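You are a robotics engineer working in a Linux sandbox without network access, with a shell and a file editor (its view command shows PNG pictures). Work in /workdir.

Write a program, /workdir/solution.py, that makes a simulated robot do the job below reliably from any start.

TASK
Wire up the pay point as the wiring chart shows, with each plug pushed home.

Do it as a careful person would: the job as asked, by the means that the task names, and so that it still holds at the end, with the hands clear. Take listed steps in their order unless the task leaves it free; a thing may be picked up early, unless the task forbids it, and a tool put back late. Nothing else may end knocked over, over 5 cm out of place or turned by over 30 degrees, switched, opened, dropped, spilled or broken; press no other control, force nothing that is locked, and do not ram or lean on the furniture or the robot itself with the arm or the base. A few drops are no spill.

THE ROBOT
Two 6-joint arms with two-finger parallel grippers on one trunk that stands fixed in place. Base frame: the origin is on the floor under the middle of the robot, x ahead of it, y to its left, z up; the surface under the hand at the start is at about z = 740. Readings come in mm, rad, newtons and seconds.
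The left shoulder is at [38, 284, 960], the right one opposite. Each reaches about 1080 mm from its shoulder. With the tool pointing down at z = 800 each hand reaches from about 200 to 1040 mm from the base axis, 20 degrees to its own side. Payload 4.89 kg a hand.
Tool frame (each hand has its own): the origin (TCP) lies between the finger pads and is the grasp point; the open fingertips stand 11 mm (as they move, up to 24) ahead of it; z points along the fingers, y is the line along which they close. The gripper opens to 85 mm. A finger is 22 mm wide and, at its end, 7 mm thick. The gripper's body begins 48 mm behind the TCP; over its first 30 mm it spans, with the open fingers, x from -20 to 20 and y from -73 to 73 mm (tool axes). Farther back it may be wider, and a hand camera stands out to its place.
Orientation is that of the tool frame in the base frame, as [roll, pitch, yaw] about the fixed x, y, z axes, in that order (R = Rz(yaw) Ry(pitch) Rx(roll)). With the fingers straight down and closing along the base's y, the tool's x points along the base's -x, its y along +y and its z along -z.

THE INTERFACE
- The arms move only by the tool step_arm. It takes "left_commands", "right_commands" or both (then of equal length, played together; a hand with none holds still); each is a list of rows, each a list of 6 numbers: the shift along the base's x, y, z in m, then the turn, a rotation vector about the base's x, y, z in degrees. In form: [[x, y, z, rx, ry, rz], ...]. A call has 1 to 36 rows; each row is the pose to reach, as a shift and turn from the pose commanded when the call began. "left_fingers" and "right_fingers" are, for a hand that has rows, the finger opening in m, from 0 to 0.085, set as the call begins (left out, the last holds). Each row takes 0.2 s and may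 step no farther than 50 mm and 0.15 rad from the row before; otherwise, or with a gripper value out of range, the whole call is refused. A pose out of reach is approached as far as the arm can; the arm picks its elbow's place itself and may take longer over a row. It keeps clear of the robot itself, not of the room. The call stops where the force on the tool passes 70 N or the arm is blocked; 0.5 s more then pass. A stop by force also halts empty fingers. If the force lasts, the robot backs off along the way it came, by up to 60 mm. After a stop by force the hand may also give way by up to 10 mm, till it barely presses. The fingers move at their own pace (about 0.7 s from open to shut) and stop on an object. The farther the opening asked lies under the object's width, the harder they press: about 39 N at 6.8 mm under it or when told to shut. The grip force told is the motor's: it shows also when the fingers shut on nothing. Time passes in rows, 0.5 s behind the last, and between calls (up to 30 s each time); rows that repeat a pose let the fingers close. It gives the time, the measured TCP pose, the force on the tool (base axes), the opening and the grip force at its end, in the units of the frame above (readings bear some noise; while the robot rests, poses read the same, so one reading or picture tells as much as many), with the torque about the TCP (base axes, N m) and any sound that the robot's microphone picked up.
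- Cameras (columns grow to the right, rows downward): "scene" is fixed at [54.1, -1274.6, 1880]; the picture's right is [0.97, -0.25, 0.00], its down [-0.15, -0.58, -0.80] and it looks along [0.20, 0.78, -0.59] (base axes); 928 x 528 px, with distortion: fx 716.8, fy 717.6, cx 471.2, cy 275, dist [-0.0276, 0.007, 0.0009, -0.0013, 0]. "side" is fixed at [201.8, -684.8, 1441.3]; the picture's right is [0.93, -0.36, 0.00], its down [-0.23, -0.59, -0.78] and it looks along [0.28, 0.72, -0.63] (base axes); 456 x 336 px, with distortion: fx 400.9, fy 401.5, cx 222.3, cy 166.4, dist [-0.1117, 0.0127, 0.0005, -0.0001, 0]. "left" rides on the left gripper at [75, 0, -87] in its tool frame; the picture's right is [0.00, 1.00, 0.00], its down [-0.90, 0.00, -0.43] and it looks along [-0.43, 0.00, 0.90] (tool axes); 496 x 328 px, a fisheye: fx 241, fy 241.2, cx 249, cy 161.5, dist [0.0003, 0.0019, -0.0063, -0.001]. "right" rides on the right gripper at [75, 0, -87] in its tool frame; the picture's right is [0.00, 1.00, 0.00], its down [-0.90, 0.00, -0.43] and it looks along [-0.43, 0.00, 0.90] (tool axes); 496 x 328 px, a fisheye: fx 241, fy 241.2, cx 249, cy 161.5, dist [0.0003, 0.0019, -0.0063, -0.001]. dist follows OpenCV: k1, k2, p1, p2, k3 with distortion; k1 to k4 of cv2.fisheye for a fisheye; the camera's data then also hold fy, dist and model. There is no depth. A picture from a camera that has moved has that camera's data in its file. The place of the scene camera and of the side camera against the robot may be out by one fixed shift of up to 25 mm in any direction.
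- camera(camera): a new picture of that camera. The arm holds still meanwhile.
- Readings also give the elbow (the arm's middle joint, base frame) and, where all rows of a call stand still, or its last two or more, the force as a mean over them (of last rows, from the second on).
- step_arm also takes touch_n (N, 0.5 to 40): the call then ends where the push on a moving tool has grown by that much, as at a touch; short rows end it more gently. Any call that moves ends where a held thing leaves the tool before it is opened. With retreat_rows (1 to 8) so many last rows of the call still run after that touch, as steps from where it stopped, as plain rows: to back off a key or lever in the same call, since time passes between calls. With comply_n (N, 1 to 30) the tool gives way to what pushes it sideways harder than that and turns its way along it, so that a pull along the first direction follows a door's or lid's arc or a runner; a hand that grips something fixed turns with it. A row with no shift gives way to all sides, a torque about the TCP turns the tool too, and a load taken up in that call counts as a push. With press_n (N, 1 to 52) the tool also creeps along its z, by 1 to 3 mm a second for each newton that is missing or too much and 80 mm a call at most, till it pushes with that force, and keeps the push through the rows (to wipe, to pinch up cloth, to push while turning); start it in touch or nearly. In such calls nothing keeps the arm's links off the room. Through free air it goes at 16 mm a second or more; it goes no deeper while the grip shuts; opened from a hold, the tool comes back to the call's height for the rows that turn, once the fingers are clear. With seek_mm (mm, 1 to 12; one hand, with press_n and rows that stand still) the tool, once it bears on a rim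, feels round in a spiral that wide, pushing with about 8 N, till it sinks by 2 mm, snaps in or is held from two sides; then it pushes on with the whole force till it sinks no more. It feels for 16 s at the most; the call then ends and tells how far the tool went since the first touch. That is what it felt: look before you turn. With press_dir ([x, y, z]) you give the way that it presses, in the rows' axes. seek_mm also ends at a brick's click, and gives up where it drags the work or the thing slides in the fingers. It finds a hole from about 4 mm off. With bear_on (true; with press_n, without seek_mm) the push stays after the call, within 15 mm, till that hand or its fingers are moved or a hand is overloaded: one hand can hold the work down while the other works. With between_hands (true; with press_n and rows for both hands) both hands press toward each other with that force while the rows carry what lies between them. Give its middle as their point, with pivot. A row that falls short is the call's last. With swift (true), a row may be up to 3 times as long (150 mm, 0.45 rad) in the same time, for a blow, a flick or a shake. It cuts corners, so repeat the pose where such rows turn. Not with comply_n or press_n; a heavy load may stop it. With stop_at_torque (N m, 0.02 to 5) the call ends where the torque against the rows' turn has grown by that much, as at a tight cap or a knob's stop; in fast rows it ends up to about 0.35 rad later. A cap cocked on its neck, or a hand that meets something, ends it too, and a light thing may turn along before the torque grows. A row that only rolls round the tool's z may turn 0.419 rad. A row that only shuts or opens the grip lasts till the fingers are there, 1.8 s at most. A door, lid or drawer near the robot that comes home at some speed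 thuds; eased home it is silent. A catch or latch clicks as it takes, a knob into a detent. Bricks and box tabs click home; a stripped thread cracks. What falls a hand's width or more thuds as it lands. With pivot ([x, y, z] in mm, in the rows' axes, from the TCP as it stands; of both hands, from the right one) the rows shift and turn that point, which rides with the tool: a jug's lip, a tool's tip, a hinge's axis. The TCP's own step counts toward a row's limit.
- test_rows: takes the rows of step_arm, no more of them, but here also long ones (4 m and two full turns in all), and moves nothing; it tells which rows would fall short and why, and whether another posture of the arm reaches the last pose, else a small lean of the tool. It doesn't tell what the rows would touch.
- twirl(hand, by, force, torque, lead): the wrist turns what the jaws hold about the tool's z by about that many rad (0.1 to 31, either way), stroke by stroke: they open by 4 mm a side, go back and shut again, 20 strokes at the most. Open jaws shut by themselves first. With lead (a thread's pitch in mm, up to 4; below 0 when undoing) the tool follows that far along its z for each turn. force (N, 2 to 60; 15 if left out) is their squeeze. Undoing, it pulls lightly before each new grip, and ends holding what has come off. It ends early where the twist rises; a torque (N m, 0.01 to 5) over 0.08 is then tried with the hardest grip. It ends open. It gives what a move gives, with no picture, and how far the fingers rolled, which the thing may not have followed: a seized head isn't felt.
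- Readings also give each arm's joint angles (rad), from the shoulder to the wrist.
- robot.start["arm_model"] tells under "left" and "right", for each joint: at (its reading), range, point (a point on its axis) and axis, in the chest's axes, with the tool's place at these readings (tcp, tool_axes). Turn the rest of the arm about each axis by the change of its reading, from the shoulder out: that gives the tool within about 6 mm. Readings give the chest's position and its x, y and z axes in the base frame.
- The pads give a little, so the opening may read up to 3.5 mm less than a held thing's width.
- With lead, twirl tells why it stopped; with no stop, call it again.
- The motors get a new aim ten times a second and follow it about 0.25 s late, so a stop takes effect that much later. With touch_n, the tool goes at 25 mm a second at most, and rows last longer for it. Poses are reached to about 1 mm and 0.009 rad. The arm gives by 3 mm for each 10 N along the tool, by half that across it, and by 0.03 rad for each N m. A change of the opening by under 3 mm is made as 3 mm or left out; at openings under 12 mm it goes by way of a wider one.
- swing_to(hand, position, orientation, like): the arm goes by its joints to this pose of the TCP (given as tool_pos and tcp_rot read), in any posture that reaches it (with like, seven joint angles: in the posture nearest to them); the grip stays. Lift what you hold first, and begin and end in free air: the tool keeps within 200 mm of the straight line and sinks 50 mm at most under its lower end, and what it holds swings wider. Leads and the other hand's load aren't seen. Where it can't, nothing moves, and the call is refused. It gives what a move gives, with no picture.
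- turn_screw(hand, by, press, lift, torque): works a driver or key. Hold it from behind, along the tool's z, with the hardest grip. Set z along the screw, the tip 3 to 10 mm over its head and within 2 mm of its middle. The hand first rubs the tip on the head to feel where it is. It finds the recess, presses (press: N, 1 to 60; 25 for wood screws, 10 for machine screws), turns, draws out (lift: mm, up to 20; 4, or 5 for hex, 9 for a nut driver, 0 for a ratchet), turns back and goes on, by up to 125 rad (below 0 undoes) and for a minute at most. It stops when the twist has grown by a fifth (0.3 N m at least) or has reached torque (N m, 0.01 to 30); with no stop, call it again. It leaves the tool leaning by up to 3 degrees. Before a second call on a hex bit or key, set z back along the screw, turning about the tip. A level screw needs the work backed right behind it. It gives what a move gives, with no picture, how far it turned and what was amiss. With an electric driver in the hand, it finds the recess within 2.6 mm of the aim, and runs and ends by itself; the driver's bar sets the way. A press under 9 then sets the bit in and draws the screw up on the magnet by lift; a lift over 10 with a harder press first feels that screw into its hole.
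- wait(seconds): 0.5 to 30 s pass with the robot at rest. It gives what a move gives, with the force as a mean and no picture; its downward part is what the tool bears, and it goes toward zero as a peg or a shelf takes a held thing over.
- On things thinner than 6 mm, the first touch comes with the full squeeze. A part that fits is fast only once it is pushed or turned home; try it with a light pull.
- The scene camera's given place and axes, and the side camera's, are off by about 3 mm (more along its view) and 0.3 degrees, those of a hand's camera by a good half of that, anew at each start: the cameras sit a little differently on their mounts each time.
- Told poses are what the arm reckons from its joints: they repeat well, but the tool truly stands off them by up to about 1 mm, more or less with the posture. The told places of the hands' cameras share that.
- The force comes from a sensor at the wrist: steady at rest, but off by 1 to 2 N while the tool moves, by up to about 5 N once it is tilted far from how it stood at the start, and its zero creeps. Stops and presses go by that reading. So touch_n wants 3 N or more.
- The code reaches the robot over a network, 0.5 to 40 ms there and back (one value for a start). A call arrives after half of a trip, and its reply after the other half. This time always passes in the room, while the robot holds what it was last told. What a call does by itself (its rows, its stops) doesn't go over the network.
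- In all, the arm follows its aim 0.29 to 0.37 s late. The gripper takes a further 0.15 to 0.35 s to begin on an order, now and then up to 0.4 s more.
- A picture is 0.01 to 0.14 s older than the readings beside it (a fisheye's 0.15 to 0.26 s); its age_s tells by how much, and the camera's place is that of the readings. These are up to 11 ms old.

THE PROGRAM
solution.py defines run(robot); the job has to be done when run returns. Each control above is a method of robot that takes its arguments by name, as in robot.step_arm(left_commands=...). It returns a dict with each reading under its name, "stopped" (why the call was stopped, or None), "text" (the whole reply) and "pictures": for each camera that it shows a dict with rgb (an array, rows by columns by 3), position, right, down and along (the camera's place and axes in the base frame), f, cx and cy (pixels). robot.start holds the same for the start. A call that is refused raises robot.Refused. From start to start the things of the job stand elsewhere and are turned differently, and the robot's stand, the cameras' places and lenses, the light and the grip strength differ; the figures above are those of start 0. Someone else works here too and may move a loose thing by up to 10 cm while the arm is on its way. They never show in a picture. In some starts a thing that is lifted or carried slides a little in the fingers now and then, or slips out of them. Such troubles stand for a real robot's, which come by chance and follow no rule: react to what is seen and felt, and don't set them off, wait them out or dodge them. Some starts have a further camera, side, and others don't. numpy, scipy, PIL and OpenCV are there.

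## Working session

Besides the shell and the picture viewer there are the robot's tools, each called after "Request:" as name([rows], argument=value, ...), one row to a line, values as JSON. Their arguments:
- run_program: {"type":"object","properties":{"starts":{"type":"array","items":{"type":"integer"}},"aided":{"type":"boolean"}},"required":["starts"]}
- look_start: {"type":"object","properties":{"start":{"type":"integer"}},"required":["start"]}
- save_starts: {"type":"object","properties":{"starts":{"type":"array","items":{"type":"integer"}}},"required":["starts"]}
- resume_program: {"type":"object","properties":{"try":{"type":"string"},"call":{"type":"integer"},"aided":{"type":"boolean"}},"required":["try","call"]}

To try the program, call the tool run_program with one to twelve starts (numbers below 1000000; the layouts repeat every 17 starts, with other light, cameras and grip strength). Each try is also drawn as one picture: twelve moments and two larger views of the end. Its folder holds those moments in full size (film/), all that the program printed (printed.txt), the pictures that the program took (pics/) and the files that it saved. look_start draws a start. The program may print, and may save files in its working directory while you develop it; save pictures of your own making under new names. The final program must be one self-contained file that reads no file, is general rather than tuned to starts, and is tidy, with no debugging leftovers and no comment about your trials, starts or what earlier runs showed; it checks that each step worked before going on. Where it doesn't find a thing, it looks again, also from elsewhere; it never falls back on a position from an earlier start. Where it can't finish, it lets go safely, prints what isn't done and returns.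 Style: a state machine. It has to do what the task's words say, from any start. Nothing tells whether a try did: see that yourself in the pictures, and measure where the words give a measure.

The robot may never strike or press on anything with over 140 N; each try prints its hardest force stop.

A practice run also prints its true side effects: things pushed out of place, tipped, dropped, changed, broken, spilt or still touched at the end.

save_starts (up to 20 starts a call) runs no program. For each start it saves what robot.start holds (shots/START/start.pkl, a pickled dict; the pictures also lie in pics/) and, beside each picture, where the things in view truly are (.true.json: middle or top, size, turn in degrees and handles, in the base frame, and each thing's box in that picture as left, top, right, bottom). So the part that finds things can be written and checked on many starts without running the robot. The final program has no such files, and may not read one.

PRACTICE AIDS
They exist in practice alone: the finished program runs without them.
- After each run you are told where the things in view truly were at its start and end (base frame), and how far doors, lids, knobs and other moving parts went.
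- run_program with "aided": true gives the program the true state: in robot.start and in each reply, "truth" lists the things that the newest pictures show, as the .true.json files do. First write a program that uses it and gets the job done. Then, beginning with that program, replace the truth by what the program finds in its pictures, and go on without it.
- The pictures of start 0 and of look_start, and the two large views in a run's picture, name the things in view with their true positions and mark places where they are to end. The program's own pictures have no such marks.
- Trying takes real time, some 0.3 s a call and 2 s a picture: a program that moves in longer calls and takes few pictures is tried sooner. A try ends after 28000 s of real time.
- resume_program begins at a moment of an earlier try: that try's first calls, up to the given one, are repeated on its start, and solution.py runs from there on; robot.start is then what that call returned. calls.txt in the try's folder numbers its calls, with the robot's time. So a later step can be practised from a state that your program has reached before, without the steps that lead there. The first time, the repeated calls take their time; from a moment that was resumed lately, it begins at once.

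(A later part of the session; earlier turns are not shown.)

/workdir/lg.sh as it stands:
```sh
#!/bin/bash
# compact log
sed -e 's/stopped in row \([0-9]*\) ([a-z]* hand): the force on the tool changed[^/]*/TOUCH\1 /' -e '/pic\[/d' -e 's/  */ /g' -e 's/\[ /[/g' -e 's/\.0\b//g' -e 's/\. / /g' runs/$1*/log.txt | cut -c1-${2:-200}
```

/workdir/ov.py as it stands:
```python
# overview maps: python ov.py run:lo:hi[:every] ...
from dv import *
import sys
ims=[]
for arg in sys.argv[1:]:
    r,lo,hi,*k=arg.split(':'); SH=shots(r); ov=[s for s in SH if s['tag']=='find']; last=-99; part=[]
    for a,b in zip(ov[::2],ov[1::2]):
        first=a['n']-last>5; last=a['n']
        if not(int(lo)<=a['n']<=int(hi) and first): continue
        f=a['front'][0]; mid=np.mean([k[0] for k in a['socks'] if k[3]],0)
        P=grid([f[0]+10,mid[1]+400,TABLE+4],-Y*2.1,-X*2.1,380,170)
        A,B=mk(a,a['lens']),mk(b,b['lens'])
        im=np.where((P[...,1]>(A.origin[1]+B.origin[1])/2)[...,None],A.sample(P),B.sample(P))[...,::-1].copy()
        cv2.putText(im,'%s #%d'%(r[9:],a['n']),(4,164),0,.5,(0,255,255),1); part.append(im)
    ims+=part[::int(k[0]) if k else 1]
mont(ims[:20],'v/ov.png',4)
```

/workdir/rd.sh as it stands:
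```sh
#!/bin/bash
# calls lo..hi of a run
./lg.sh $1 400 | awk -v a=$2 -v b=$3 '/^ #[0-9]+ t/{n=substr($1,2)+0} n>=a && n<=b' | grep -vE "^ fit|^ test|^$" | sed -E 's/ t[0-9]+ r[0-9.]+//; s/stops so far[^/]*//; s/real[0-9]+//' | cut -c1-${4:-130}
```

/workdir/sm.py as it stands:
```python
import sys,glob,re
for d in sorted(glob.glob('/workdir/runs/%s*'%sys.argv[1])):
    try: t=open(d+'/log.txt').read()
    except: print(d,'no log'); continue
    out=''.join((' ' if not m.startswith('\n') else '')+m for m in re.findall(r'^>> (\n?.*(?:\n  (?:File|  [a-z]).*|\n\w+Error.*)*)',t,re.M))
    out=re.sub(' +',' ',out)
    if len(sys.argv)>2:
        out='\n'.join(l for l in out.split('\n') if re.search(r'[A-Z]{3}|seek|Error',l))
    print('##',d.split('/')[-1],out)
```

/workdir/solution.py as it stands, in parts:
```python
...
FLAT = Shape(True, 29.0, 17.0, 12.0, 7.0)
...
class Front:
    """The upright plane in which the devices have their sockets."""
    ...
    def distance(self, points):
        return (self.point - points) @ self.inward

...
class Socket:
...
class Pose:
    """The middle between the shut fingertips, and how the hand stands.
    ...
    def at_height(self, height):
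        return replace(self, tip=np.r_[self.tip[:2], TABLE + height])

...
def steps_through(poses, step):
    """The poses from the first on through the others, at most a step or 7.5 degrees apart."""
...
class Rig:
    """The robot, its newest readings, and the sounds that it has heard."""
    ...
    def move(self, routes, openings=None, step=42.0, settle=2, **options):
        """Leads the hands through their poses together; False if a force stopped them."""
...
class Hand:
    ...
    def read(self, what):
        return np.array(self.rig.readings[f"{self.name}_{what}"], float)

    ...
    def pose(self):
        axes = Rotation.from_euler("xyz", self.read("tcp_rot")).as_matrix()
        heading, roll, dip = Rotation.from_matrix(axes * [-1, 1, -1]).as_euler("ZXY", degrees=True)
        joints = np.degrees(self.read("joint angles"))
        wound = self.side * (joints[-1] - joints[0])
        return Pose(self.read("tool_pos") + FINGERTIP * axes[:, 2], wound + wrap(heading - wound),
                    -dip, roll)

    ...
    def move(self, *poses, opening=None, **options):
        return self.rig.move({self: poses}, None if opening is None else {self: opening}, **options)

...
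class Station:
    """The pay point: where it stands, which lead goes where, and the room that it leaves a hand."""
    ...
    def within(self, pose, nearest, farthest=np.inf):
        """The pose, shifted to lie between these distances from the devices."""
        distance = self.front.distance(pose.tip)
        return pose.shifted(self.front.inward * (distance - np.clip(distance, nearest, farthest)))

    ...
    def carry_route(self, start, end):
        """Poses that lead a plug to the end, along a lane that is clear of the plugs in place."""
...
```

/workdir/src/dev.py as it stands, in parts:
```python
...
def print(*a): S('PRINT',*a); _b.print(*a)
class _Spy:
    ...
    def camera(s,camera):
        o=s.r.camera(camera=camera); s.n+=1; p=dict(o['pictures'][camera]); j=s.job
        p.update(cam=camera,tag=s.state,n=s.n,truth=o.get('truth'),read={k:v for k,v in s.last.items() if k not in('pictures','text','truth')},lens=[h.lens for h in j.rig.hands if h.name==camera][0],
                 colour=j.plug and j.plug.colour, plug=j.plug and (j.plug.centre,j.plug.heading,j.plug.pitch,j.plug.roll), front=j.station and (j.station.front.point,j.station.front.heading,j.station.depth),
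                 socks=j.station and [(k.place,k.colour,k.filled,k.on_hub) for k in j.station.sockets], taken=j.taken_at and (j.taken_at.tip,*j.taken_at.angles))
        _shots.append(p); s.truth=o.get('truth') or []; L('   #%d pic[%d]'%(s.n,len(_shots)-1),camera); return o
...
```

```bash
cd /workdir && ./rd.sh 015_start11 184 188 130; ./rd.sh 015_start8 215 219 130; cat > exp_carry.py <<'E'

VARIANT='%s'
def run(robot):
    rig=Rig(robot); hand=min(rig.hands,key=lambda h:h.pose.height); s=hand.pose
    cases=[((490,153),600,-116.6,'yellow'),((332,118),550,-320.4,'yellow'),((300,-63),500,264.3,'red'),((355,117),550,-116,'yellow'),((280,121),500,-270,'yellow')]
    _,face,y,col=min(cases,key=lambda c:np.linalg.norm(s.tip[:2]-c[0]))
    front=Front(np.array([face,0.,782]),0.)
    st=Station(front,[Socket(np.array([face,-50.,782]),FLAT,on_hub=True)],306.)
    end=Pose(np.array([face-48.,y,777.3]),0,12)
    lane=st.within(end,90).at_height(70)
    if VARIANT=='old': route=st.carry_route(s,end)
    if VARIANT.startswith('high'):
        H=float(VARIANT[4:]); a=Pose(s.tip*.7+lane.tip*.3,s.heading,12).at_height(H); b=Pose(s.tip*.2+lane.tip*.8,s.heading*.6,12).at_height(H)
        route=[s.at_height(70),a,b,lane,end]
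    if VARIANT=='late':
        b=replace(st.within(end,max(110,front.distance(s.tip))),heading=s.heading).at_height(70)
        route=[s.at_height(70),b,lane,end]
    steps=steps_through([hand.pose]+route,20); ims=[]; out=[]
    robot.camera(camera='scene'); k=int(np.ceil(len(steps)/8))
    for i in range(0,len(steps),k):
        hand.move(*steps[i:i+k],step=20,touch_n=10,settle=0)
        o=robot.camera(camera='scene'); im=o['pictures']['scene']['rgb']; ims.append(im[100:400,300:700,::-1])
        P=[np.array(t['centre']) for t in o['truth'] if t['name']==col+' plug' and np.linalg.norm(t['centre']-hand.pose.tip)>25]
        out.append(' '.join('(%%d,%%d,%%d)'%%(face-p[0],p[1],p[2]-740) for p in P)+('THUD' if 'thud' in rig.readings['text'] else ''))
    print(VARIANT,' > '.join(out))
    ims=(ims+[ims[-1]]*12)[:8]
    cv2.imwrite('seq.png',np.vstack([np.hstack(ims[k:k+4]) for k in(0,4)]))
E
cat > mkexp.sh <<'E'
#!/bin/bash
cd /workdir; python - "$@" <<'P'
import sys,glob
s=''.join(open(f).read() for f in sorted(glob.glob('src/p[0-5].py')))
open('solution.py','w').write(s+open(sys.argv[1]).read()%sys.argv[2])
P
python -m py_compile solution.py
E
chmod +x mkexp.sh; ./mkexp.sh exp_carry.py high200
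```

```text
 #184 r 8 [353.2 119.9 741 ] [-103.3 11.9 0 ] F [1 0 1.] w 29.9 ([353, 117, 747], 167, 90) TOUCH7 
 #185 r 3 [353.5 119.7 742.2] [-103.3 11.9 0 ] F [1 -0 -0.] w 29.9 ([353, 117, 747], 167, 90) 
 #186 r 2 [353.5 119.7 742.3] [-103.3 11.9 0 ] F [0 -0 0.] w 13.6 ([353, 118, 747], 167, 90) 
>> w13.6 z2.3
== carry t314 
>> BIAS-11
 #187 r 24 [500 -115.8 780.6] [-0.2 0.5 -0 ] F [-0 -1 0.] w 13.6 ([503, -116, 784], -90, 79) 
 #188 r 1 [500 -115.8 780.7] [-0.2 0.5 -0 ] F [0 -0 0.] w 13.6 ([503, -116, 785], -90, 79) 
>> inhand(1.5,-0.2,2.6) 0,-11
== insert t331 
 #215 r 3 [276.3 122.5 742.4] [-69.5 12 -0.1] F [-0 -0 0.] w 30.5 ([278, 121, 747], -159, 90) 
 #216 r 2 [276.3 122.5 742.4] [-69.5 12 -0.1] F [-0 -0 1.] w 13.5 ([277, 120, 747], -160, 90) 
>> w13.5 z2.4
== carry t375 
 #218 r 24 [364.8 -141.2 810.4] [-21.3 12 0.4] F [-1 0 -0.] w 13.5 ([367, -142, 815], -111, 90) 
 #219 r 12 [450.3 -270 777.5] [-0.3 11.9 0 ] F [-1 0 0.] w 13.5 ([452, -270, 782], -90, 90) 
>> inhand(0.3,0,-0.1) 0,0
== insert t400 
```

Request:
resume_program(try="015_start16", call=164, aided=true)

```text
start 16: the program ran to its end; ended at 294 s after 17 calls; force stops 0; side effects: pay yellow lead b is still touched; picture: runs/017_start16/film.png
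truly, at the start (base frame, mm): blue lead middle [470.0, -353.0, 742.0]; blue plug middle [513.0, -201.0, 746.0], turned -24.0 degrees; blue plug middle [557.0, -220.0, 746.0], turned -24.0 degrees; white lead middle [506.0, 174.0, 743.0]; white plug middle [464.0, 38.0, 746.0], turned 147.0 degrees; white plug middle [504.0, 12.0, 746.0], turned 147.0 degrees; red lead middle [402.0, -222.0, 742.0]; red plug middle [420.0, -63.0, 747.0], turned -15.0 degrees; red plug middle [467.0, -75.0, 747.0], turned -15.0 degrees; yellow lead middle [482.0, 317.0, 742.0]; yellow plug middle [440.0, 163.0, 747.0], turned 173.0 degrees; yellow plug middle [488.0, 157.0, 747.0], turned 173.0 degrees; wiring chart middle [875.0, -84.0, 873.0], turned -91.0 degrees
truly, at the end (base frame, mm): blue lead middle [443.0, -133.0, 757.0]; blue plug middle [583.0, 16.0, 782.0], turned -90.0 degrees; blue plug middle [583.0, -235.0, 782.0], turned -90.0 degrees; white lead middle [434.0, 33.0, 756.0]; white plug middle [583.0, -28.0, 782.0], turned -90.0 degrees; white plug middle [583.0, 130.0, 782.0], turned -90.0 degrees; red lead middle [450.0, -130.0, 742.0]; red plug middle [450.0, 11.0, 747.0], turned 36.0 degrees; red plug middle [490.0, -27.0, 747.0], turned 14.0 degrees; yellow lead middle [420.0, 30.0, 751.0]; yellow plug middle [268.0, 82.0, 651.0], turned 94.0 degrees; yellow plug middle [554.0, -117.0, 782.0], turned -90.0 degrees; wiring chart middle [875.0, -84.0, 873.0], turned -91.0 degrees
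high200 (161,158,7) > (166,153,7) > (224,120,7) > (286,108,7) > (285,107,7) > (284,104,7) > (332,95,-35) > (332,82,-89)
```

Request:
resume_program(try="014_start15", call=125, aided=true)

```text
start 15: the program ran to its end; ended at 240 s after 17 calls; force stops 0; side effects: pay yellow lead a is still touched; picture: runs/018_start15/film.png
truly, at the start (base frame, mm): blue lead middle [342.0, -156.0, 742.0]; blue plug middle [391.0, -5.0, 746.0], turned -27.0 degrees; blue plug middle [434.0, -27.0, 746.0], turned -27.0 degrees; white lead middle [386.0, 297.0, 742.0]; white plug middle [427.0, 144.0, 746.0], turned -156.0 degrees; white plug middle [471.0, 163.0, 746.0], turned -156.0 degrees; red lead middle [228.0, -114.0, 688.0]; red plug middle [273.0, 22.0, 747.0], turned 154.0 degrees; red plug middle [312.0, -15.0, 747.0], turned 141.0 degrees; yellow lead middle [314.0, 275.0, 742.0]; yellow plug middle [333.0, 116.0, 747.0], turned -165.0 degrees; yellow plug middle [379.0, 129.0, 747.0], turned -165.0 degrees; wiring chart middle [826.0, -95.0, 873.0], turned -95.0 degrees
truly, at the end (base frame, mm): blue lead middle [392.0, -64.0, 755.0]; blue plug middle [533.0, 66.0, 782.0], turned -90.0 degrees; blue plug middle [533.0, -185.0, 782.0], turned -90.0 degrees; white lead middle [383.0, 95.0, 754.0]; white plug middle [533.0, 22.0, 782.0], turned -90.0 degrees; white plug middle [533.0, 180.0, 782.0], turned -89.0 degrees; red lead middle [230.0, -114.0, 688.0]; red plug middle [269.0, 24.0, 747.0], turned 159.0 degrees; red plug middle [312.0, -15.0, 747.0], turned 141.0 degrees; yellow lead middle [397.0, -114.0, 754.0]; yellow plug middle [504.0, -321.0, 782.0], turned -90.0 degrees; yellow plug middle [513.0, 110.0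, 747.0], turned -58.0 degrees; wiring chart middle [826.0, -95.0, 873.0], turned -95.0 degrees
high200 (171,128,7) > (147,115,7) > (53,116,7) > (23,121,7) > (23,121,7) > (37,113,7) > (37,112,7) > (37,110,7)
```

Request:
resume_program(try="015_start11", call=186, aided=true)

```text
start 11: the program ran to its end; ended at 341 s after 17 calls; force stops 0; side effects: pay yellow lead b is still touched; picture: runs/019_start11/film.png
truly, at the start (base frame, mm): blue lead middle [381.0, -219.0, 742.0]; blue plug middle [415.0, -64.0, 746.0], turned -21.0 degrees; blue plug middle [460.0, -81.0, 746.0], turned -21.0 degrees; white lead middle [479.0, 182.0, 742.0]; white plug middle [438.0, 39.0, 746.0], turned 156.0 degrees; white plug middle [482.0, 19.0, 746.0], turned 156.0 degrees; red lead middle [254.0, -247.0, 729.0]; red plug middle [275.0, -89.0, 747.0], turned -22.0 degrees; red plug middle [323.0, -107.0, 747.0], turned -22.0 degrees; yellow lead middle [378.0, 277.0, 742.0]; yellow plug middle [317.0, 129.0, 747.0], turned 166.0 degrees; yellow plug middle [364.0, 118.0, 747.0], turned 166.0 degrees; wiring chart middle [784.0, -65.0, 873.0], turned -89.0 degrees
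truly, at the end (base frame, mm): blue lead middle [390.0, -112.0, 760.0]; blue plug middle [532.0, 15.0, 783.0], turned -87.0 degrees; blue plug middle [533.0, -235.0, 782.0], turned -90.0 degrees; white lead middle [387.0, 19.0, 760.0]; white plug middle [533.0, -28.0, 782.0], turned -90.0 degrees; white plug middle [533.0, 130.0, 782.0], turned -90.0 degrees; red lead middle [231.0, -225.0, 691.0]; red plug middle [269.0, -87.0, 748.0], turned 162.0 degrees; red plug middle [310.0, -116.0, 747.0], turned 144.0 degrees; yellow lead middle [305.0, -20.0, 684.0]; yellow plug middle [245.0, 11.0, 450.0], turned 153.0 degrees; yellow plug middle [503.0, -116.0, 782.0], turned -90.0 degrees; wiring chart middle [784.0, -65.0, 873.0], turned -89.0 degrees
high200 (234,119,7) > (238,118,7) > (282,109,7) > (283,109,7) > (360,93,-222) > (304,64,-289) > (301,42,-294) > (305,11,-290)
```

View /workdir/runs/018_start15/seq.png

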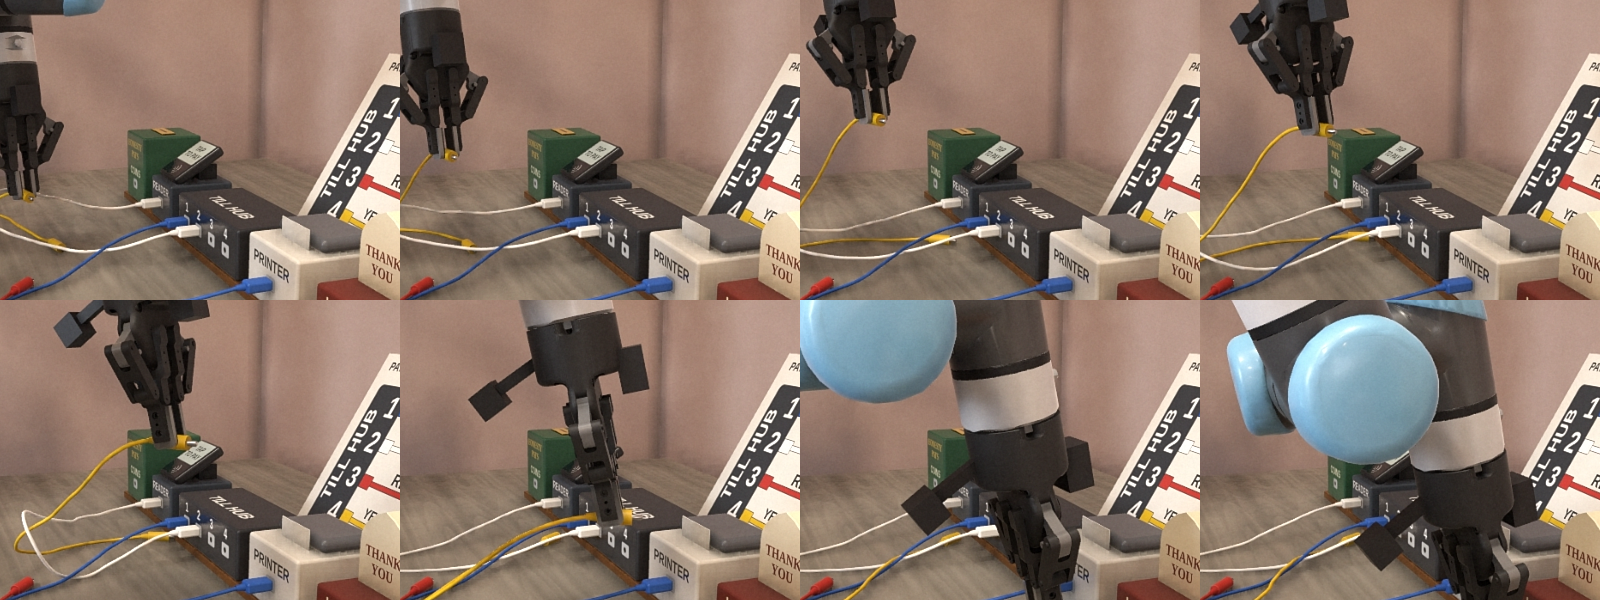

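```bash
cd /workdir && ls runs | tail -4
```

```text
016_start16
017_start16
018_start15
019_start11
```

```bash
cd /workdir && python sm.py 015_start10 | cut -c1-420 | tail -5; ./rd.sh 015_start10 150 175 190 | head -50
```

```text
#66 t110 white (463,-116,-100) 1.3 ->dev 0.85 err(0.6,-0.3,-0.0) -1 pitch0 R ready d16 o33 (-106,12,0) c0.5 w17.1 z1.0 BIAS9 inhand(0.1,-0.5,-0.4) 0,13 ins 30 seek 30 SW SW SW SW SW SW SW SW 40 - z-3,7 PRINT Setback: the white plug did not go into the white lead's device LAY (508,80) (423,87) at (420,87,7,0,22,0) w16.7
#108 t210 white (442,79,20) 1.1 ->dev 0.68 err(0.1,-0.8,-4.0) -1 pitch0 L HIGH d16 o33 (18,0,0) c0.8 w20.1 z3.9 PRINT Setback: the fingers shut to 20 mm at the white plug
#129 t235 white (442,78,20) 1.1 ->dev 0.69 err(-0.0,-1.7,-4.0) -1 pitch0 L BODY d7 o33 (18,0,0) c1.5 w20.1 z3.1 PRINT Setback: the fingers shut to 20 mm at the white plug
#149 t260 white (444,78,20) 1.1 ->dev 0.71 RAISED(3.4,-3.7) err(-0.8,-1.1,-0.5) -0 pitch0 L HIGH d28 o33 (20,0,0) c2.0 w12.2 z4.5 LAY (436,72) (433,126) at (420,121,16,20,0,-50) w12.2 PRINT Setback: a hand did not get where it was sent PRINT Setback: a move was refused: 0.0851 is not a number from 0 to 0.085 PRINT Setback: a move was refused: 0.0851 is not a number from 0 to 0.085 PRINT Setback: a move was refused: 0
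END t297 real539
 #150 both 10 [385.7 120.2 1020.3] [-0.2 -0.2 -0.2] F [0 -1 -0.] w 85.1 
>> 
#149 t260 white (444,78,20) 1.1 ->dev 
== examine t260 
 #153 r 7 [369.6 -399.6 1080.2] [0 -0.2 0.1] F [-0 0 -0.] w 84.7 
 #155 l 8 [468.4 125.9 824.6] [-0.2 -0.1 0.1] F [0 0 -0.] w 85.1 
 #157 l 5 [468.1 29.1 824.6] [0.3 -0 -0.2] F [0 0 0.] w 85.1 
 #159 l 4 [408.9 78.4 825.8] [-0.2 0.1 0 ] F [-0 0 0.] w 85.1 
>> 0.71 RAISED(3.4,-3.7) err(-0.8,-1.1,-0.5) -0 pitch0
== choose t268 
>> L HIGH d28 o33 (20,0,0) c2 
== grasp t268 
 #162 l 8 [421.6 67.2 784.5] [19.6 0 0.1] F [0 0 1.] w 32.7 
 #164 l 10 [422.5 67 747.4] [19.6 0 0.1] F [0 -0 0.] w 32.7 ([435, 73, 750], -70, 90) 
 #165 l 8 [422.6 67.8 742.2] [19.6 0 0.1] F [0 -0 1.] w 32.7 ([435, 73, 750], -69, 90) TOUCH5 
 #166 l 3 [422.6 67.5 744.1] [19.6 0 0.1] F [0 -0 -0.] w 32.7 ([435, 73, 750], -69, 90) 
 #167 l 2 [422.5 67.6 744.5] [19.6 0 0.2] F [0 -0 2.] w 12.2 ([436, 73, 749], -178, 94) 
>> w12.2 z4.5
== lay_down t280 
 #169 l 18 [419.7 121.1 764.9] [19.7 0 -50.1] F [-2 -1 0.] w 12.2 ([432, 130, 768], 114, 92) 
 #170 l 6 [419.6 121.1 755.6] [19.7 0 -50.1] F [-3 -1 0.] w 12.2 ([432, 130, 759], 114, 92) 
>> LAY (436,72) (433,126) at (420,121,16,20,0,-50) w12.2
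== release t290 
 #171 l 2 [419.6 121.1 755.6] [19.7 0 -50.1] F [-3 -0 0.] w 22 
 #172 l 7 [405.3 160.7 790.2] [19.7 0 -50.1] F [-3 -0 -0.] w 22 
== find t294 
 #173 both 13 [405.5 160.7 790.2] [19.7 0 -50.1] F [-3 -0 0.] w 85.1 left hand out of reach, approached as far as the arm can: row 1 (row 1: the arm would meet
>> PRINT Setback: a hand did not get where it was sent
== recover t295 
>> PRINT Setback: a move was refused: 0.0851 is not a number from 0 to 0.085
== recover t295 
>> PRINT Setback: a move was refused: 0.0851 is not a number from 0 to 0.085
== recover t295 
>> PRINT Setback: a move was refused: 0.0851 is not a number from 0 to 0.085
== recover t295 
>> PRINT Setback: a move was refused: 0.0851 is not a number from 0 to 0.085
== recover t295 
>> PRINT Setback: a move was refused: 0.0851 is not a number from 0 to 0.085
== recover t295 
>> PRINT Setback: a move was refused: 0.0851 is not a number from 0 to 0.085
== recover t295 
>> PRINT Setback: a move was refused: 0.0851 is not a number from 0 to 0.085
== recover t295 
>> PRINT Setback: a move was refused: 0.0851 is not a number from 0 to 0.085
== recover t295 
>> PRINT Setback: a move was refused: 0.0851 is not a number from 0 to 0.085
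== recover t295 
>> PRINT Setback: a move was refused: 0.0851 is not a number from 0 to 0.085
== recover t295 
>> PRINT Setback: a move was refused: 0.0851 is not a number from 0 to 0.085
```

```bash
cd /workdir && python sm.py 015_start13 | cut -c1-330 | grep -nE "did not get|FORCE|passed" | cut -c1-520; grep -n "passed" runs/015_start13/log.txt | head -5 | cut -c1-260
```

```text
2:#16 t17 white (420,-54,-120) 1.3 ->dev 0.82 err(0.1,0.4,-0.0) 0 pitch0 FORCED L HIGH d16 o33 (58,0,0) c0.8 w17.1 z3.9 LAY (424,-50) (405,-103) at (406,-101,4,80,0,0) w16.7
7:#150 t277 blue (393,-156,60) 1.3 ->dev 0.88 err(-0.8,0.5,0.0) 0 pitch0 FORCED R HIGH d16 o33 (61,0,0) c0.8 w16.7 z4.6 LAY (394,-156) (279,-43) at (278,-46,5,61,0,0) w16.7
12:#272 t527 red (387,48,-100) 1.4 ->hub 0.86 err(-1.0,1.1,-4.0) 2 pitch1 FORCED L HIGH d16 o30 (79,0,0) c0.8 w13.3 z4.1 LAY (390,51) (294,26) at (295,28,2,80,0,0) w13.3
15:#353 t682 blue (348,-66,90) 1.3 ->hub 0.90 err(0.1,-0.6,0.0) -0 pitch0 FORCED L HIGH d16 o28 (84,0,0) c1.1 w28.5 z5.0 PRINT Setback: a finger met something beside the blue plug
20:#492 t951 white (387,113,-130) 1.3 ->hub 0.80 err(-0.3,1.0,-5.0) -3 pitch-8 FORCED L HIGH d7 o33 (48,0,0) c1.7 w17.1 z3.9 LAY (392,121) (342,176) at (341,170,3,80,0,0) w17.1
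21:#515 t992 white (353,156,-90) 1.4 ->hub 0.78 RAISED(5.1,-14.9) err(-0.6,-0.5,-1.5) -10 pitch-14 FORCED L HIGH d16 o33 (-86,0,0) c0.8 w20.5 z4.0 PRINT Setback: the fingers shut to 20 mm at the white plug
23:#555 t1052 white (354,155,-90) 1.3 ->hub 0.79 RAISED(4.4,-14.1) err(-0.5,0.5,-2.3) -10 pitch-14 FORCED NOGRIP 
42:#952 t1667 white (314,53,-70) 1.3 ->hub 0.78 EDGE RAISED(5.2,-23.4) err(-0.8,0.2,-0.7) 86 pitch-24 FORCED L HIGH d15 o28 (-67,0,0) c1.2 w12.1 z4.2 LAY (313,52) (305,-6) at (304,-4,16,-67,1,-50) w12.1
43:#976 t1710 white (332,27,-60) 1.3 ->hub 0.73 EDGE RAISED(6.7,-20.9) err(-0.4,0.4,0.7) 66 pitch-22 L BODY d15 o28 (-53,0,0) c0.0 w12.1 z0.3 LAY (331,27) (333,-34) at (332,-32,16,-53,0,50) w12.1 PRINT Setback: the left hand did not get where it was sent PRINT Setback: the left hand did not get where it was sent PRINT Setback: the 
347:   #199 t370 r4.6 l 14 [374.   27.4 880.1] [-64.5  18.9  -1.1] F [ 2. -1. -1.] w 27.3 stops so far: 1, the hardest at 102 N / stopped in row 4 (left hand): the force on the tool passed its limit at 102 N (the reading
348:>> STOP find #199 stops so far: 1, the hardest at 102 N / stopped in row 4 (left hand): the force on the tool passed its limit at 102 N (the reading
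```

```bash
cd /workdir && ./rd.sh 015_start13 190 202 200; grep -m2 "would meet" runs/015_start10/log.txt | cut -c1-400;  ./rd.sh 015_start13 993 1003 260 | head -24
```

```text
 #190 l 8 [408.9 -93.9 740.8] [-117.6 12 -0.1] F [-0 0 2.] w 32.5 ([408, -95, 746], 153, 89) TOUCH8 
 #191 l 3 [408.6 -93.9 742 ] [-117.6 12 -0.1] F [-0 1 1.] w 32.5 ([408, -95, 746], 153, 89) 
 #192 l 2 [408.6 -94.1 742.2] [-117.7 12.4 0.3] F [-0 0 1.] w 17.1 ([408, -95, 746], 152, 89) 
>> w17.1 z2.2
== carry t347 
>> BIAS7
 #193 l 24 [410.7 31.4 810.1] [-62.8 16.5 -0.4] F [0 -1 0.] w 17.1 ([411, 31, 814], -153, 93) TOUCH15 
>> PRINT Setback: the white lead was held back on its way
== recover t357 
== lay_down t357 
 #195 l 11 [374.7 23.5 810.3] [-63.5 16.7 0.2] F [3 -5 -1.] w 17.1 ([375, 23, 815], -154, 93) TOUCH6 
 #196 l 24 [375.3 25 755.6] [-63.5 16.6 0.3] F [2 -4 2.] w 17.1 ([375, 24, 760], -154, 93) TOUCH21 
>> LAY (411,30) (356,23) at (375,25,16,-63,17,0) w17.1
== release t364 
 #197 l 2 [375.4 24.6 756.2] [-63.7 16.9 0.5] F [2 -3 1.] w 26.4 
 #198 l 7 [370.5 33.1 807.7] [-64.2 17.9 0.1] F [15 -24 -5.] w 26.7 
== find t369 
 #199 l 14 [374 27.4 880.1] [-64.5 18.9 -1.1] F [2 -1 -1.] w 27.3 / stopped in row 4 (left hand): the force on the tool passed its limit at 102 N (the reading
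>> STOP find #199 / stopped in row 4 (left hand): the force on the tool passed its limit at 102 N (the reading
>> PRINT Setback: the left hand did not get where it was sent
== recover t370 
== find t370 
 #200 l 12 [332.9 168.7 1017.9] [-0.6 -0.1 0.3] F [0 -0 -0.] w 84.9 
 #201 both 8 [334.7 170.1 1020 ] [-0.1 0.1 -0.2] F [-0 0 -1.] w 84.9 
>> 
#199 t375 blue (344,-100,-120) 1.3 ->hub 
== examine t375 
   #173 t295 r1.4 both 13 [405.5 160.7 790.2] [ 19.7   0.  -50.1] F [-3. -0.  0.] w 85.1 left hand out of reach, approached as far as the arm can: row 1 (row 1: the arm would meet
   #174 t297 r1.6 both 13 [405.6 160.6 790.2] [ 19.7   0.  -50.1] F [-3. -0. -0.] w 85.1 left hand out of reach, approached as far as the arm can: row 1 (row 1: the arm would meet
 #993 l 7 [329.7 29.1 738.8] [-53.5 0.1 0.2] F [-1 -1 2.] w 27.9 ([330, 28, 755], -29, 68) / TOUCH7 
 #994 l 3 [329.6 29.1 740.3] [-53.5 0.2 0.2] F [-2 -0 0.] w 27.9 ([330, 28, 755], -29, 68) 
 #995 l 2 [329.6 29.1 740.3] [-53.5 0.2 0.2] F [-2 0 0.] w 12.1 ([331, 27, 756], -53, 67) 
>> w12.1 z0.3
== lay_down t1733 
 #997 l 19 [331.8 -31.5 765.1] [-53.5 -0 49.9] F [-2 -1 -0.] w 12.1 ([323, -41, 775], -115, 75) 
 #998 l 6 [331.5 -32.3 755.7] [-53.5 -0 49.8] F [-3 -0 -0.] w 12.1 ([323, -42, 766], -115, 75) 
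>> LAY (331,27) (333,-34) at (332,-32,16,-53,0,50) w12.1
== release t1744 
 #999 l 2 [331.5 -32.3 755.7] [-53.5 -0 49.8] F [-3 -1 0.] w 21.7 
 #1000 l 7 [321.7 -39.6 765.9] [-53.5 -0 49.9] F [-2 -0 -1.] w 21.7 left hand out of reach, approached as far as the arm can: row 2 (row 2: the arm would meet / 
== find t1746 
 #1001 l 16 [321.7 -39.6 765.9] [-53.5 -0 49.8] F [-2 -0 -1.] w 21.7 left hand out of reach, approached as far as the arm can: row 1 (row 1: the arm would meet / 
>> PRINT Setback: the left hand did not get where it was sent
== recover t1747 
 #1002 l 2 [321.7 -39.6 765.9] [-53.5 -0 49.8] F [-2 -0 -1.] w 24.8 
 #1003 l 6 [321.7 -39.6 765.9] [-53.5 -0 49.8] F [-3 -0 -1.] w 24.8 left hand out of reach, approached as far as the arm can: row 1 (row 1: the arm would meet / 
== find t1750 
```

```bash
cd /workdir && python sm.py 015_start4 | grep PINCH | cut -c1-210 | sed -n '1,5p;21,22p'; python sm.py 015_start0 | tail -8 | cut -c1-210 | head -5; python sm.py 015_start16 | grep EDGE | head -3 | cut -c1-210; python ov.py 015_start4:230:330:2 015_start0:1600:1700:2 015_start16:1000:1090:2 015_start13:900:990:2 015_start8:240:420:2
```

```text
#233 t423 red (324,-212,100) 1.1 ->dev 0.71 err(-1.2,-2.0,0.0) -4 pitch0 L PINCH d52 o20 (-79,0,0) c2.3 back w2.9 z-1.0 LAY (327,-215) (366,-161) at (333,-253,-1,-79,0,0) w2.9
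#255 t454 red (324,-212,100) 1.1 ->dev 0.72 err(-1.0,-1.4,0.0) -4 pitch0 L PINCH d52 o20 (-79,0,0) c2.3 back w2.9 z-0.8 LAY (327,-215) (402,-179) at (334,-253,-1,-78,0,0) w2.9
#277 t484 red (324,-212,100) 1.1 ->dev 0.71 err(-0.9,-1.5,0.0) -4 pitch0 L PINCH d52 o20 (-79,0,0) c2.3 back w2.9 z-0.6 LAY (328,-215) (431,-208) at (334,-253,-1,-79,0,0) w2.9
#299 t515 red (326,-212,100) 1.1 ->dev 0.70 err(-0.9,-1.5,0.0) -4 pitch0 L PINCH d52 o20 (-78,0,0) c2.3 back w2.9 z-0.8 LAY (328,-215) (366,-161) at (334,-252,-1,-78,0,0) w2.9
#321 t545 red (326,-214,100) 1.1 ->dev 0.70 err(-1.0,-1.6,0.0) -4 pitch0 L PINCH d52 o20 (-78,0,0) c2.3 back w2.9 z-1.0 LAY (328,-215) (402,-179) at (334,-252,-1,-78,0,0) w2.9
#673 t1031 red (329,-209,130) 1.1 ->hub 0.67 err(-0.6,-1.8,0.0) -4 pitch0 R PINCH d52 o15 (-76,0,0) c2.6 back w2.9 z-0.7 LAY (326,-213) (429,-205) at (437,-242,3,-76,0,0) w2.9
#1436 t2588 yellow (376,-91,110) 1.2 ->dev 0.83 RAISED(6.1,40.4) err(0.9,0.4,0.1) 24 pitch-25 R BODY d12 o30 (-66,0,0) c0.0 back w13.1 z0.0 LAY (377,-90) (327,-152) at (326,-151,2,-66,0,0) w13.1
#1460 t2630 yellow (325,-148,110) 1.2 ->dev 0.85 RAISED(6.2,48.1) err(0.7,-0.5,0.2) 43 pitch-28 R BODY d12 o30 (-54,0,0) c0.0 back w13.1 z-0.1 LAY (327,-154) (279,-166) at (278,-164,2,-54,0,0) w13.1
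#1484 t2670 yellow (276,-164,120) 1.2 ->dev 0.84 RAISED(5.8,42.1) err(0.2,0.2,-0.2) 34 pitch-28 R BODY d12 o30 (-69,0,0) c0.0 back w13.1 z-0.2 LAY (280,-170) (372,-77) at (372,-76,3,-69,0,0) w13.1
#1508 t2714 yellow (376,-97,120) 1.2 ->dev 0.83 RAISED(5.9,40.8) err(0.8,-0.3,0.9) 22 pitch-23 R BODY d12 o30 (-68,0,0) c0.0 back w13.1 z-0.1 LAY (377,-99) (325,-151) at (325,-149,3,-68,0,0) w13.1
#1532 t2757 yellow (324,-149,110) 1.2 ->dev 0.84 RAISED(5.9,40.3) err(1.1,0.4,-0.1) 18 pitch-26 FORCED R HIGH d13 o30 (-76,0,0) c0.8 back w13.1 z3.9 LAY (326,-154) (279,-169) at (279,-168,4,-76,0,0) w13.1
#978 t1416 blue (423,-130,50) 1.2 ->hub 0.86 EDGE err(-1.8,-0.7,0.5) 16 pitch0 R BODY d16 o28 (45,0,0) c0.0 w12.0 z-0.1 LAY (422,-132) (495,-163) at (494,-165,16,45,0,-50) w12.0
#1002 t1457 blue (500,-163,30) 1.1 ->hub 0.83 EDGE err(-0.8,-0.8,-0.5) -0 pitch0 R BODY d16 o28 (33,0,0) c0.0 w12.0 z-0.2 LAY (495,-164) (416,-28) at (413,-29,15,32,0,-50) w12.0
#1049 t1546 blue (495,20,110) 1.3 ->hub 0.90 EDGE RAISED(3.6,-12.4) err(-0.4,0.6,-0.6) -88 pitch-15 FORCED L HIGH d16 o28 (-75,0,0) c0.8 w12.0 z4.5 LAY (494,17) (525,70) at (526,67,16,-80,0,50) w12.0
```

View /workdir/v/ov.png

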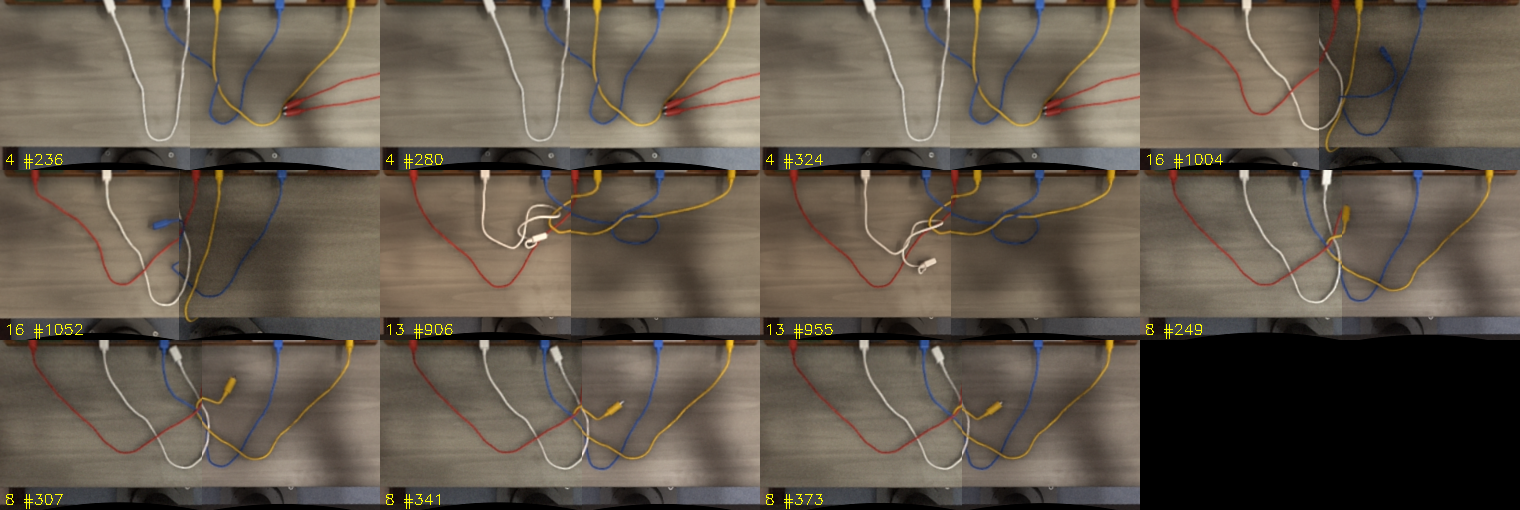

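```bash
cd /workdir && python sm.py 015_start11 | sed -n '10,24p' | cut -c1-230; echo; python sm.py 015_start16 | sed -n '17,24p;34,38p' | cut -c1-200; python ov.py 015_start11:222:262:1 015_start11:580:660:2 015_start16:420:600:3 015_start16:860:960:2
```

```text
#222 t402 red (519,-75,0) 0.9 ->dev views4 0.65 RAISED(31.7,39.3) err(9.4,3.8,-4.3) -4 pitch-2 L BODY d6 o30 (-13,0,0) c1.1 w15.7 z25.2 LAY (524,-74) (417,-159) at (516,-70,25,-12,0,1) w14.8
#248 t436 red (520,-70,0) 0.9 ->dev views4 0.76 RAISED(33.0,10.6) err(8.8,-2.2,-2.0) 10 pitch0 L BODY d13 o25 (8,0,-6) c0.8 w25.2 z72.6 PRINT Setback: the red plug is no longer where it was seen
#268 t460 red (520,-70,0) 0.9 ->dev views4 0.63 RAISED(22.6,-16.8) err(3.0,1.8,-12.4) -5 pitch0 L BODY d16 o30 (-7,12,0) c0.8 w13.3 z13.8 LAY (535,-70) (372,3) at (533,-70,14,-7,12,0) w12.8
#294 t495 red (520,-69,0) 1.0 ->dev views4 0.80 RAISED(34.9,4.3) err(10.1,-2.5,-0.1) 16 pitch0 FORCED L HIGH d7 o30 (13,0,0) c1.7 w14.8 z25.4 LAY (522,-70) (453,-178) at (511,-74,26,13,0,0) w14.5
#320 t530 red (519,-76,0) 0.9 ->dev views4 0.74 RAISED(34.9,6.4) err(2.2,-5.8,-0.1) 30 pitch-1 L BODY d11 o30 (31,18,0) c2.9 w29.9 z74.4 PRINT Setback: the red plug is no longer where it was seen
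#340 t554 red (520,-76,0) 0.9 ->dev views4 0.76 RAISED(32.7,-3.6) err(-1.7,0.2,-2.3) 6 pitch-1 L BODY d14 o30 (7,12,0) c0.5 w13.3 z23.4 HEARD lay_down #364 ['heard: pop'] LAY (527,-73) (414,-154) at (414,-155,5,7,12,0) w13.3 ins w
#381 t626 red (237,-117,-180) 0.9 ->hub 0.46 DISMISS
#393 t637 red (408,-153,-10) 1.4 ->hub 0.89 RAISED(2.0,-4.2) err(-0.4,0.3,0.0) 39 pitch-8 R ready d15 o30 (-11,12,0) c0.5 w13.3 z2.4 BIAS-10 inhand(2.2,-0.2,2.8) -56,-14 ins 30 SW SW* z2,-5
#420 t688 red (520,-73,0) 0.9 ->dev views4 0.80 RAISED(39.3,-23.4) err(12.1,2.2,3.3) 12 pitch-3 L BODY d13 o30 (-9,0,0) c0.3 w29.6 z78.9 PRINT Setback: the red plug is no longer where it was seen
#440 t712 red (519,-73,0) 0.9 ->dev views4 0.77 RAISED(38.3,2.8) err(10.9,-2.5,2.3) 34 pitch-3 L BODY d20 o30 (13,15,0) c0.6 w30.4 z76.9 PRINT Setback: the red plug is no longer where it was seen
#460 t736 red (519,-73,0) 0.9 ->dev views4 0.46 RAISED(23.5,0.4) DISMISS
#475 t759 red (519,-42,10) 0.9 ->dev views6 0.28 RAISED(5.9,-15.6) DISMISS
#494 t779 red (309,-90,-180) 0.9 ->dev views6 0.50 DISMISS
#513 t800 red (477,-90,0) 0.9 ->dev views6 0.47 RAISED(17.6,-7.4) DISMISS
#532 t825 red (235,-123,-136) 0.0 ->dev views8 0.00 RAISED(-5.0,0.0) err(21.5,4.6,298.0) -56 pitch-87 L PINCH d52 o20 (16,0,0) c2.9 back w2.9 z-0.6 HEARD lay_down #562 ['heard: pop'] LAY (235,-123) (361,0) at (374,35,3,52,0,0) w2.

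#407 t704 yellow (303,-43,-180) 0.9 ->dev views4 0.47 DISMISS
#422 t724 blue (570,-13,10) 0.9 ->hub views6 0.12 DISMISS
#441 t745 blue (572,-113,-16) 0.0 ->hub views8 0.00 RAISED(-4.0,0.0) err(-44.6,114.1,-40.0) -16 pitch1 NOGRIP 
#463 t765 blue (573,-147,0) 0.0 ->hub views8 0.00 RAISED(-4.0,0.0) err(-10.8,88.4,-40.0) 0 pitch1 NOGRIP 
#484 t784 blue (573,-77,-12) 0.0 ->hub views8 0.00 RAISED(-4.0,0.0) err(-3.2,-92.1,-17.0) -24 pitch-46 R PINCH d61 o20 (-12,0,0) c2.5 back w3.2 z-0.8 LAY (573,-77) (410,-151) at (523,-68,1,-12,0,0) w3
#516 t815 yellow (303,-43,-180) 0.9 ->dev views4 0.50 RAISED(-9.5,54.0) DISMISS
#531 t835 blue (572,-13,10) 0.9 ->hub views6 0.05 DISMISS
#550 t856 blue (573,-133,0) 0.0 ->hub views8 0.00 RAISED(-4.0,0.0) err(-10.8,102.4,-40.0) 0 pitch1 NOGRIP 
#769 t1078 blue (573,-116,0) 0.0 ->hub views8 0.00 RAISED(-4.0,0.0) err(-10.8,117.9,-40.0) 0 pitch1 NOGRIP 
#790 t1098 blue (573,-69,-4) 0.0 ->hub views8 0.00 RAISED(-4.0,0.0) err(-15.6,-93.5,-16.0) -15 pitch-41 R PINCH d61 o20 (-8,0,0) c2.5 back w2.8 z-0.8 HEARD lay_down #819 ['heard: pop'] LAY (573,-69) (
#835 t1150 red (567,-95,-20) 1.3 ->hub 0.88 err(0.4,0.2,-2.0) -3 pitch-7 R PINCH d82 o20 (-31,0,0) c2.9 back w5.2 z1.5 LAY (566,-95) (521,64) at (462,97,4,-32,0,0) w5.2
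#858 t1198 blue (578,38,-50) 1.1 ->hub 0.88 RAISED(8.0,-10.8) err(-0.2,-0.8,2.3) -2 pitch-24 L BODY d14 o28 (-26,24,12) c2.0 w17.2 z7.4 LAY (580,36) (476,146) at (475,148,6,-26,24,0) w17.2
#883 t1243 red (519,53,-30) 1.3 ->hub 0.86 err(0.5,0.1,-2.0) -2 pitch-8 R ready d15 o30 (-35,12,0) c0.5 w13.6 z2.0 inhand(-0.2,-0.0,2.2) 0,-5 ins 30* z1,-4
```

View /workdir/v/ov.png

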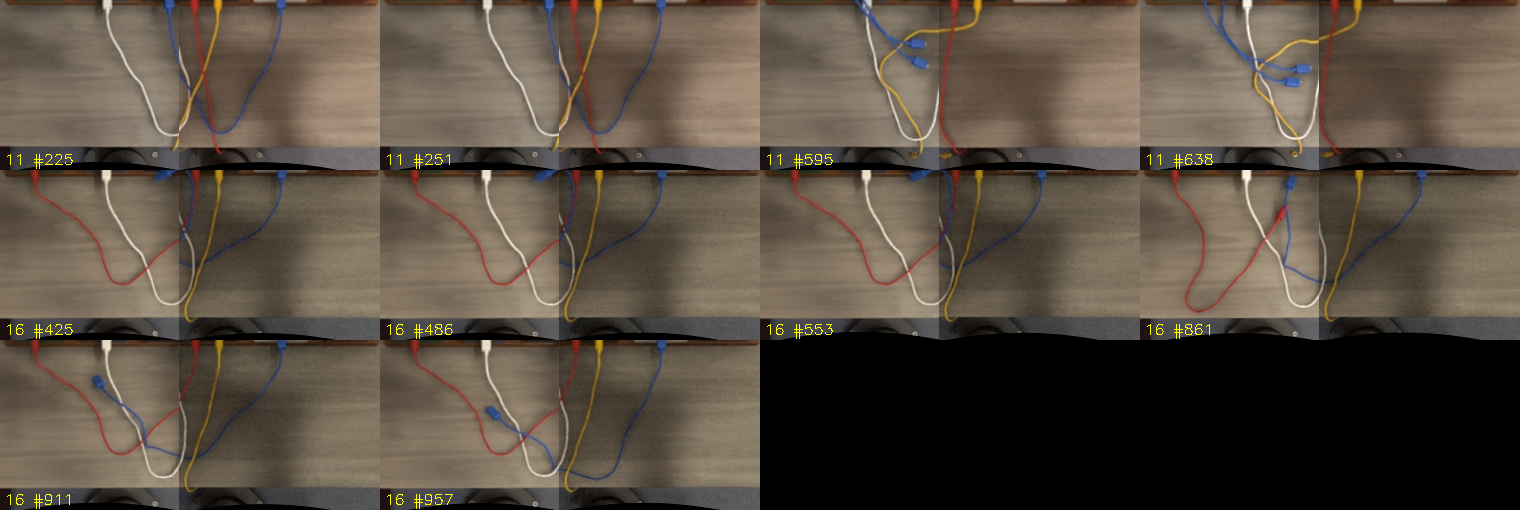

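```bash
cd /workdir && for r in 014_start12 015_start4 015_start8 015_start16 015_start13; do python sm.py $r | grep "pop" | cut -c1-330 | sed "s/^/$r /"; done; python sm.py 014_start12 | sed -n '9,11p' | cut -c1-30; grep -h "pop" runs/014_start12/log.txt runs/015_start{4,8,16}/log.txt | grep -v ">>" | sed -E 's/ +/ /g; s/ t[0-9]+ r[0-9.]+//; s/stops so far[^/]*//' | cut -c1-200
```

```text
014_start12 #209 t369 white (343,77,20) 1.3 ->dev 0.66 err(0.6,-1.0,-4.0) -2 pitch0 L PINCH d71 o11 (2,0,0) c3.1 back w2.4 z-0.3 HEARD lay_down #227 ['heard: pop, pop'] LAY (340,73) (289,137) at (244,53,4,2,1,0) w2.4 ins b-20.0/0.92 UNPLUG hub socket 1 w0.0 ins w31.9/0.00 UNPLUG hub socket 2 w0.0 ins b-1.4/0.90
014_start12 #337 t560 white (319,80,10) 1.2 ->dev 0.65 err(1.5,-2.7,-4.0) -4 pitch0 L BODY d1 o24 (0,0,0) c2.4 back STOP grasp #354 stopped in row 2 (left hand): the held thing left the tool; the commanded pose is now the w12.0 z0.2 HEARD lay_down #357 ['heard: pop'] LAY (320,74) (397,23) at (327,74,1,0,0,0) w12.0 ins b-1.6/0.88 w-4.8/0.75 
015_start4 #748 t1178 red (350,-19,-150) 1.1 ->dev 0.89 err(0.1,0.8,-1.0) 3 pitch-6 L ready d12 o21 (-151,12,0) c1.5 w13.7 z2.5 PRINT Setback: the red lead was held back on its way LAY (364,18) (348,65) at (365,18,8,-131,13,1) w13.7 HEARD find #775 ['heard: pop, thud']
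015_start4 #841 t1340 red (350,-70,-150) 1.1 ->dev 0.91 err(-0.6,0.4,-0.0) -0 pitch0 L ready d12 o21 (-151,12,0) c2.1 w13.7 z2.6 HEARD carry #861 ['heard: pop'] HEARD carry #862 ['heard: pop'] inhand(-0.3,-0.3,-0.1) 0,0 ins 30* z0,0 ins r0.1/0.81 w3.8/0.80 b-1.4/0.87 w-0.5/0.82 r-3.1/0.89 y-2.1/0.87 b35.3/0.00 y-0.9/0.88 REPLUG the blue le
015_start8 #246 t454 yellow (416,15,-10) 1.2 ->hub 0.88 RAISED(5.3,-19.8) err(-0.2,0.8,0.3) 2 pitch-23 R BODY d16 o30 (0,0,0) c0.0 w13.2 z0.1 HEARD lay_down #267 ['heard: pop'] LAY (415,14) (400,-43) at (398,-43,3,-1,0,0) w13.2 ins r-0.8/0.86 w-0.1/0.76 b-1.9/0.87 w-1.9/0.85 r-1.9/0.85 b-0.2/0.88 y-0.7/0.86 REPLUG hub socket 2 w0.0
015_start16 #333 t581 red (572,16,10) 1.3 ->hub 0.86 err(-3.2,-0.3,-0.0) -1 pitch0 R PINCH d62 o20 (-2,0,0) c2.5 back w3.2 z-0.7 HEARD lay_down #352 ['heard: pop'] LAY (573,18) (504,55) at (457,49,2,-2,0,0) w3.2 ins r-2.3/0.88 w-1.0/0.77 b-12.2/0.63 w-2.5/0.84 y-1.8/0.87 b-2.6/0.91 REPLUG hub socket 1 w0.0
015_start16 #790 t1098 blue (573,-69,-4) 0.0 ->hub views8 0.00 RAISED(-4.0,0.0) err(-15.6,-93.5,-16.0) -15 pitch-41 R PINCH d61 o20 (-8,0,0) c2.5 back w2.8 z-0.8 HEARD lay_down #819 ['heard: pop'] LAY (573,-69) (405,-155) at (522,-67,2,-8,0,0) w2.8 ins r-1.4/0.87 w-0.8/0.78 w-2.2/0.78 r34.2/0.00 y-2.6/0.85 b-3.0/0.91 REPLUG hub socket 3 w0.
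015_start13 #703 t1220 white (472,101,0) 0.0 ->hub views8 0.00 RAISED(-4.0,0.0) err(-12.3,-78.8,-40.0) -0 pitch0 L PINCH d75 o15 (52,0,0) c3.2 back w3.1 z-0.4 HEARD lay_down #732 ['heard: pop'] LAY (472,101) (285,68) at (234,32,2,52,0,0) w3.1 ins r-2.2/0.86 w33.3/0.00 b-2.4/0.90 r-3.3/0.87 y-2.4/0.85 b-3.3/0.91 y-1.9/0.88 REPLUG the white l
#187 t341 white (353,71,20) 1.
#209 t369 white (343,77,20) 1.
#267 t454 blue (467,115,0) 1.3
 #227 l 19 [244.2 52.8 743.8] [ 1.6 0.9 -0.1] F [-0. -0. 0.] w 2.4 ([322.0, 77.0, 750.0], -93.0, 90) heard: pop, pop / stopped in row 5 (left hand): the force on the tool changed by as much as was ask
 #357 l 22 [327. 73.7 743.8] [-0.5 0.2 0.1] F [-1. 0. 1.] w 12.0 ([312.0, 75.0, 756.0], 169.0, 90) heard: pop / stopped in row 3 (left hand): the force on the tool changed by as much as was asked; the
 #775 l 23 [ 385. 170.2 1019.8] [0. 0.2 0.1] F [-1. -1. 1.] w 24.0 heard: pop, thud / 
 #861 l 24 [444.6 259.5 810. ] [-21.5 12.2 -0.1] F [ 0. -5. -0.] w 13.7 ([443.0, 260.0, 814.0], -112.0, 91) heard: pop / 
 #862 l 8 [503.7 315.3 777.7] [ 0. 12. -0.2] F [-1. -1. 0.] w 13.7 ([502.0, 315.0, 782.0], -90.0, 90) heard: pop / 
 #267 r 14 [397.7 -42.9 765.1] [-0.5 0.2 0.2] F [-0. 0. 0.] w 13.2 ([406.0, -43.0, 774.0], -95.0, 80) heard: pop
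 #352 r 16 [457. 48.5 764.8] [-1.7 0.2 0.3] F [-0. -0. -0.] w 3.2 ([507.0, 47.0, 763.0], -90.0, 72) heard: pop / 
 #819 r 22 [521.6 -66.8 742.7] [-8.1 -0.4 0.2] F [-2. -0. 0.] w 2.8 ([593.0, 23.0, 758.0], -78.0, 49) heard: pop / / stopped in row 2 (right hand): the force on the tool changed by as much as was aske
```

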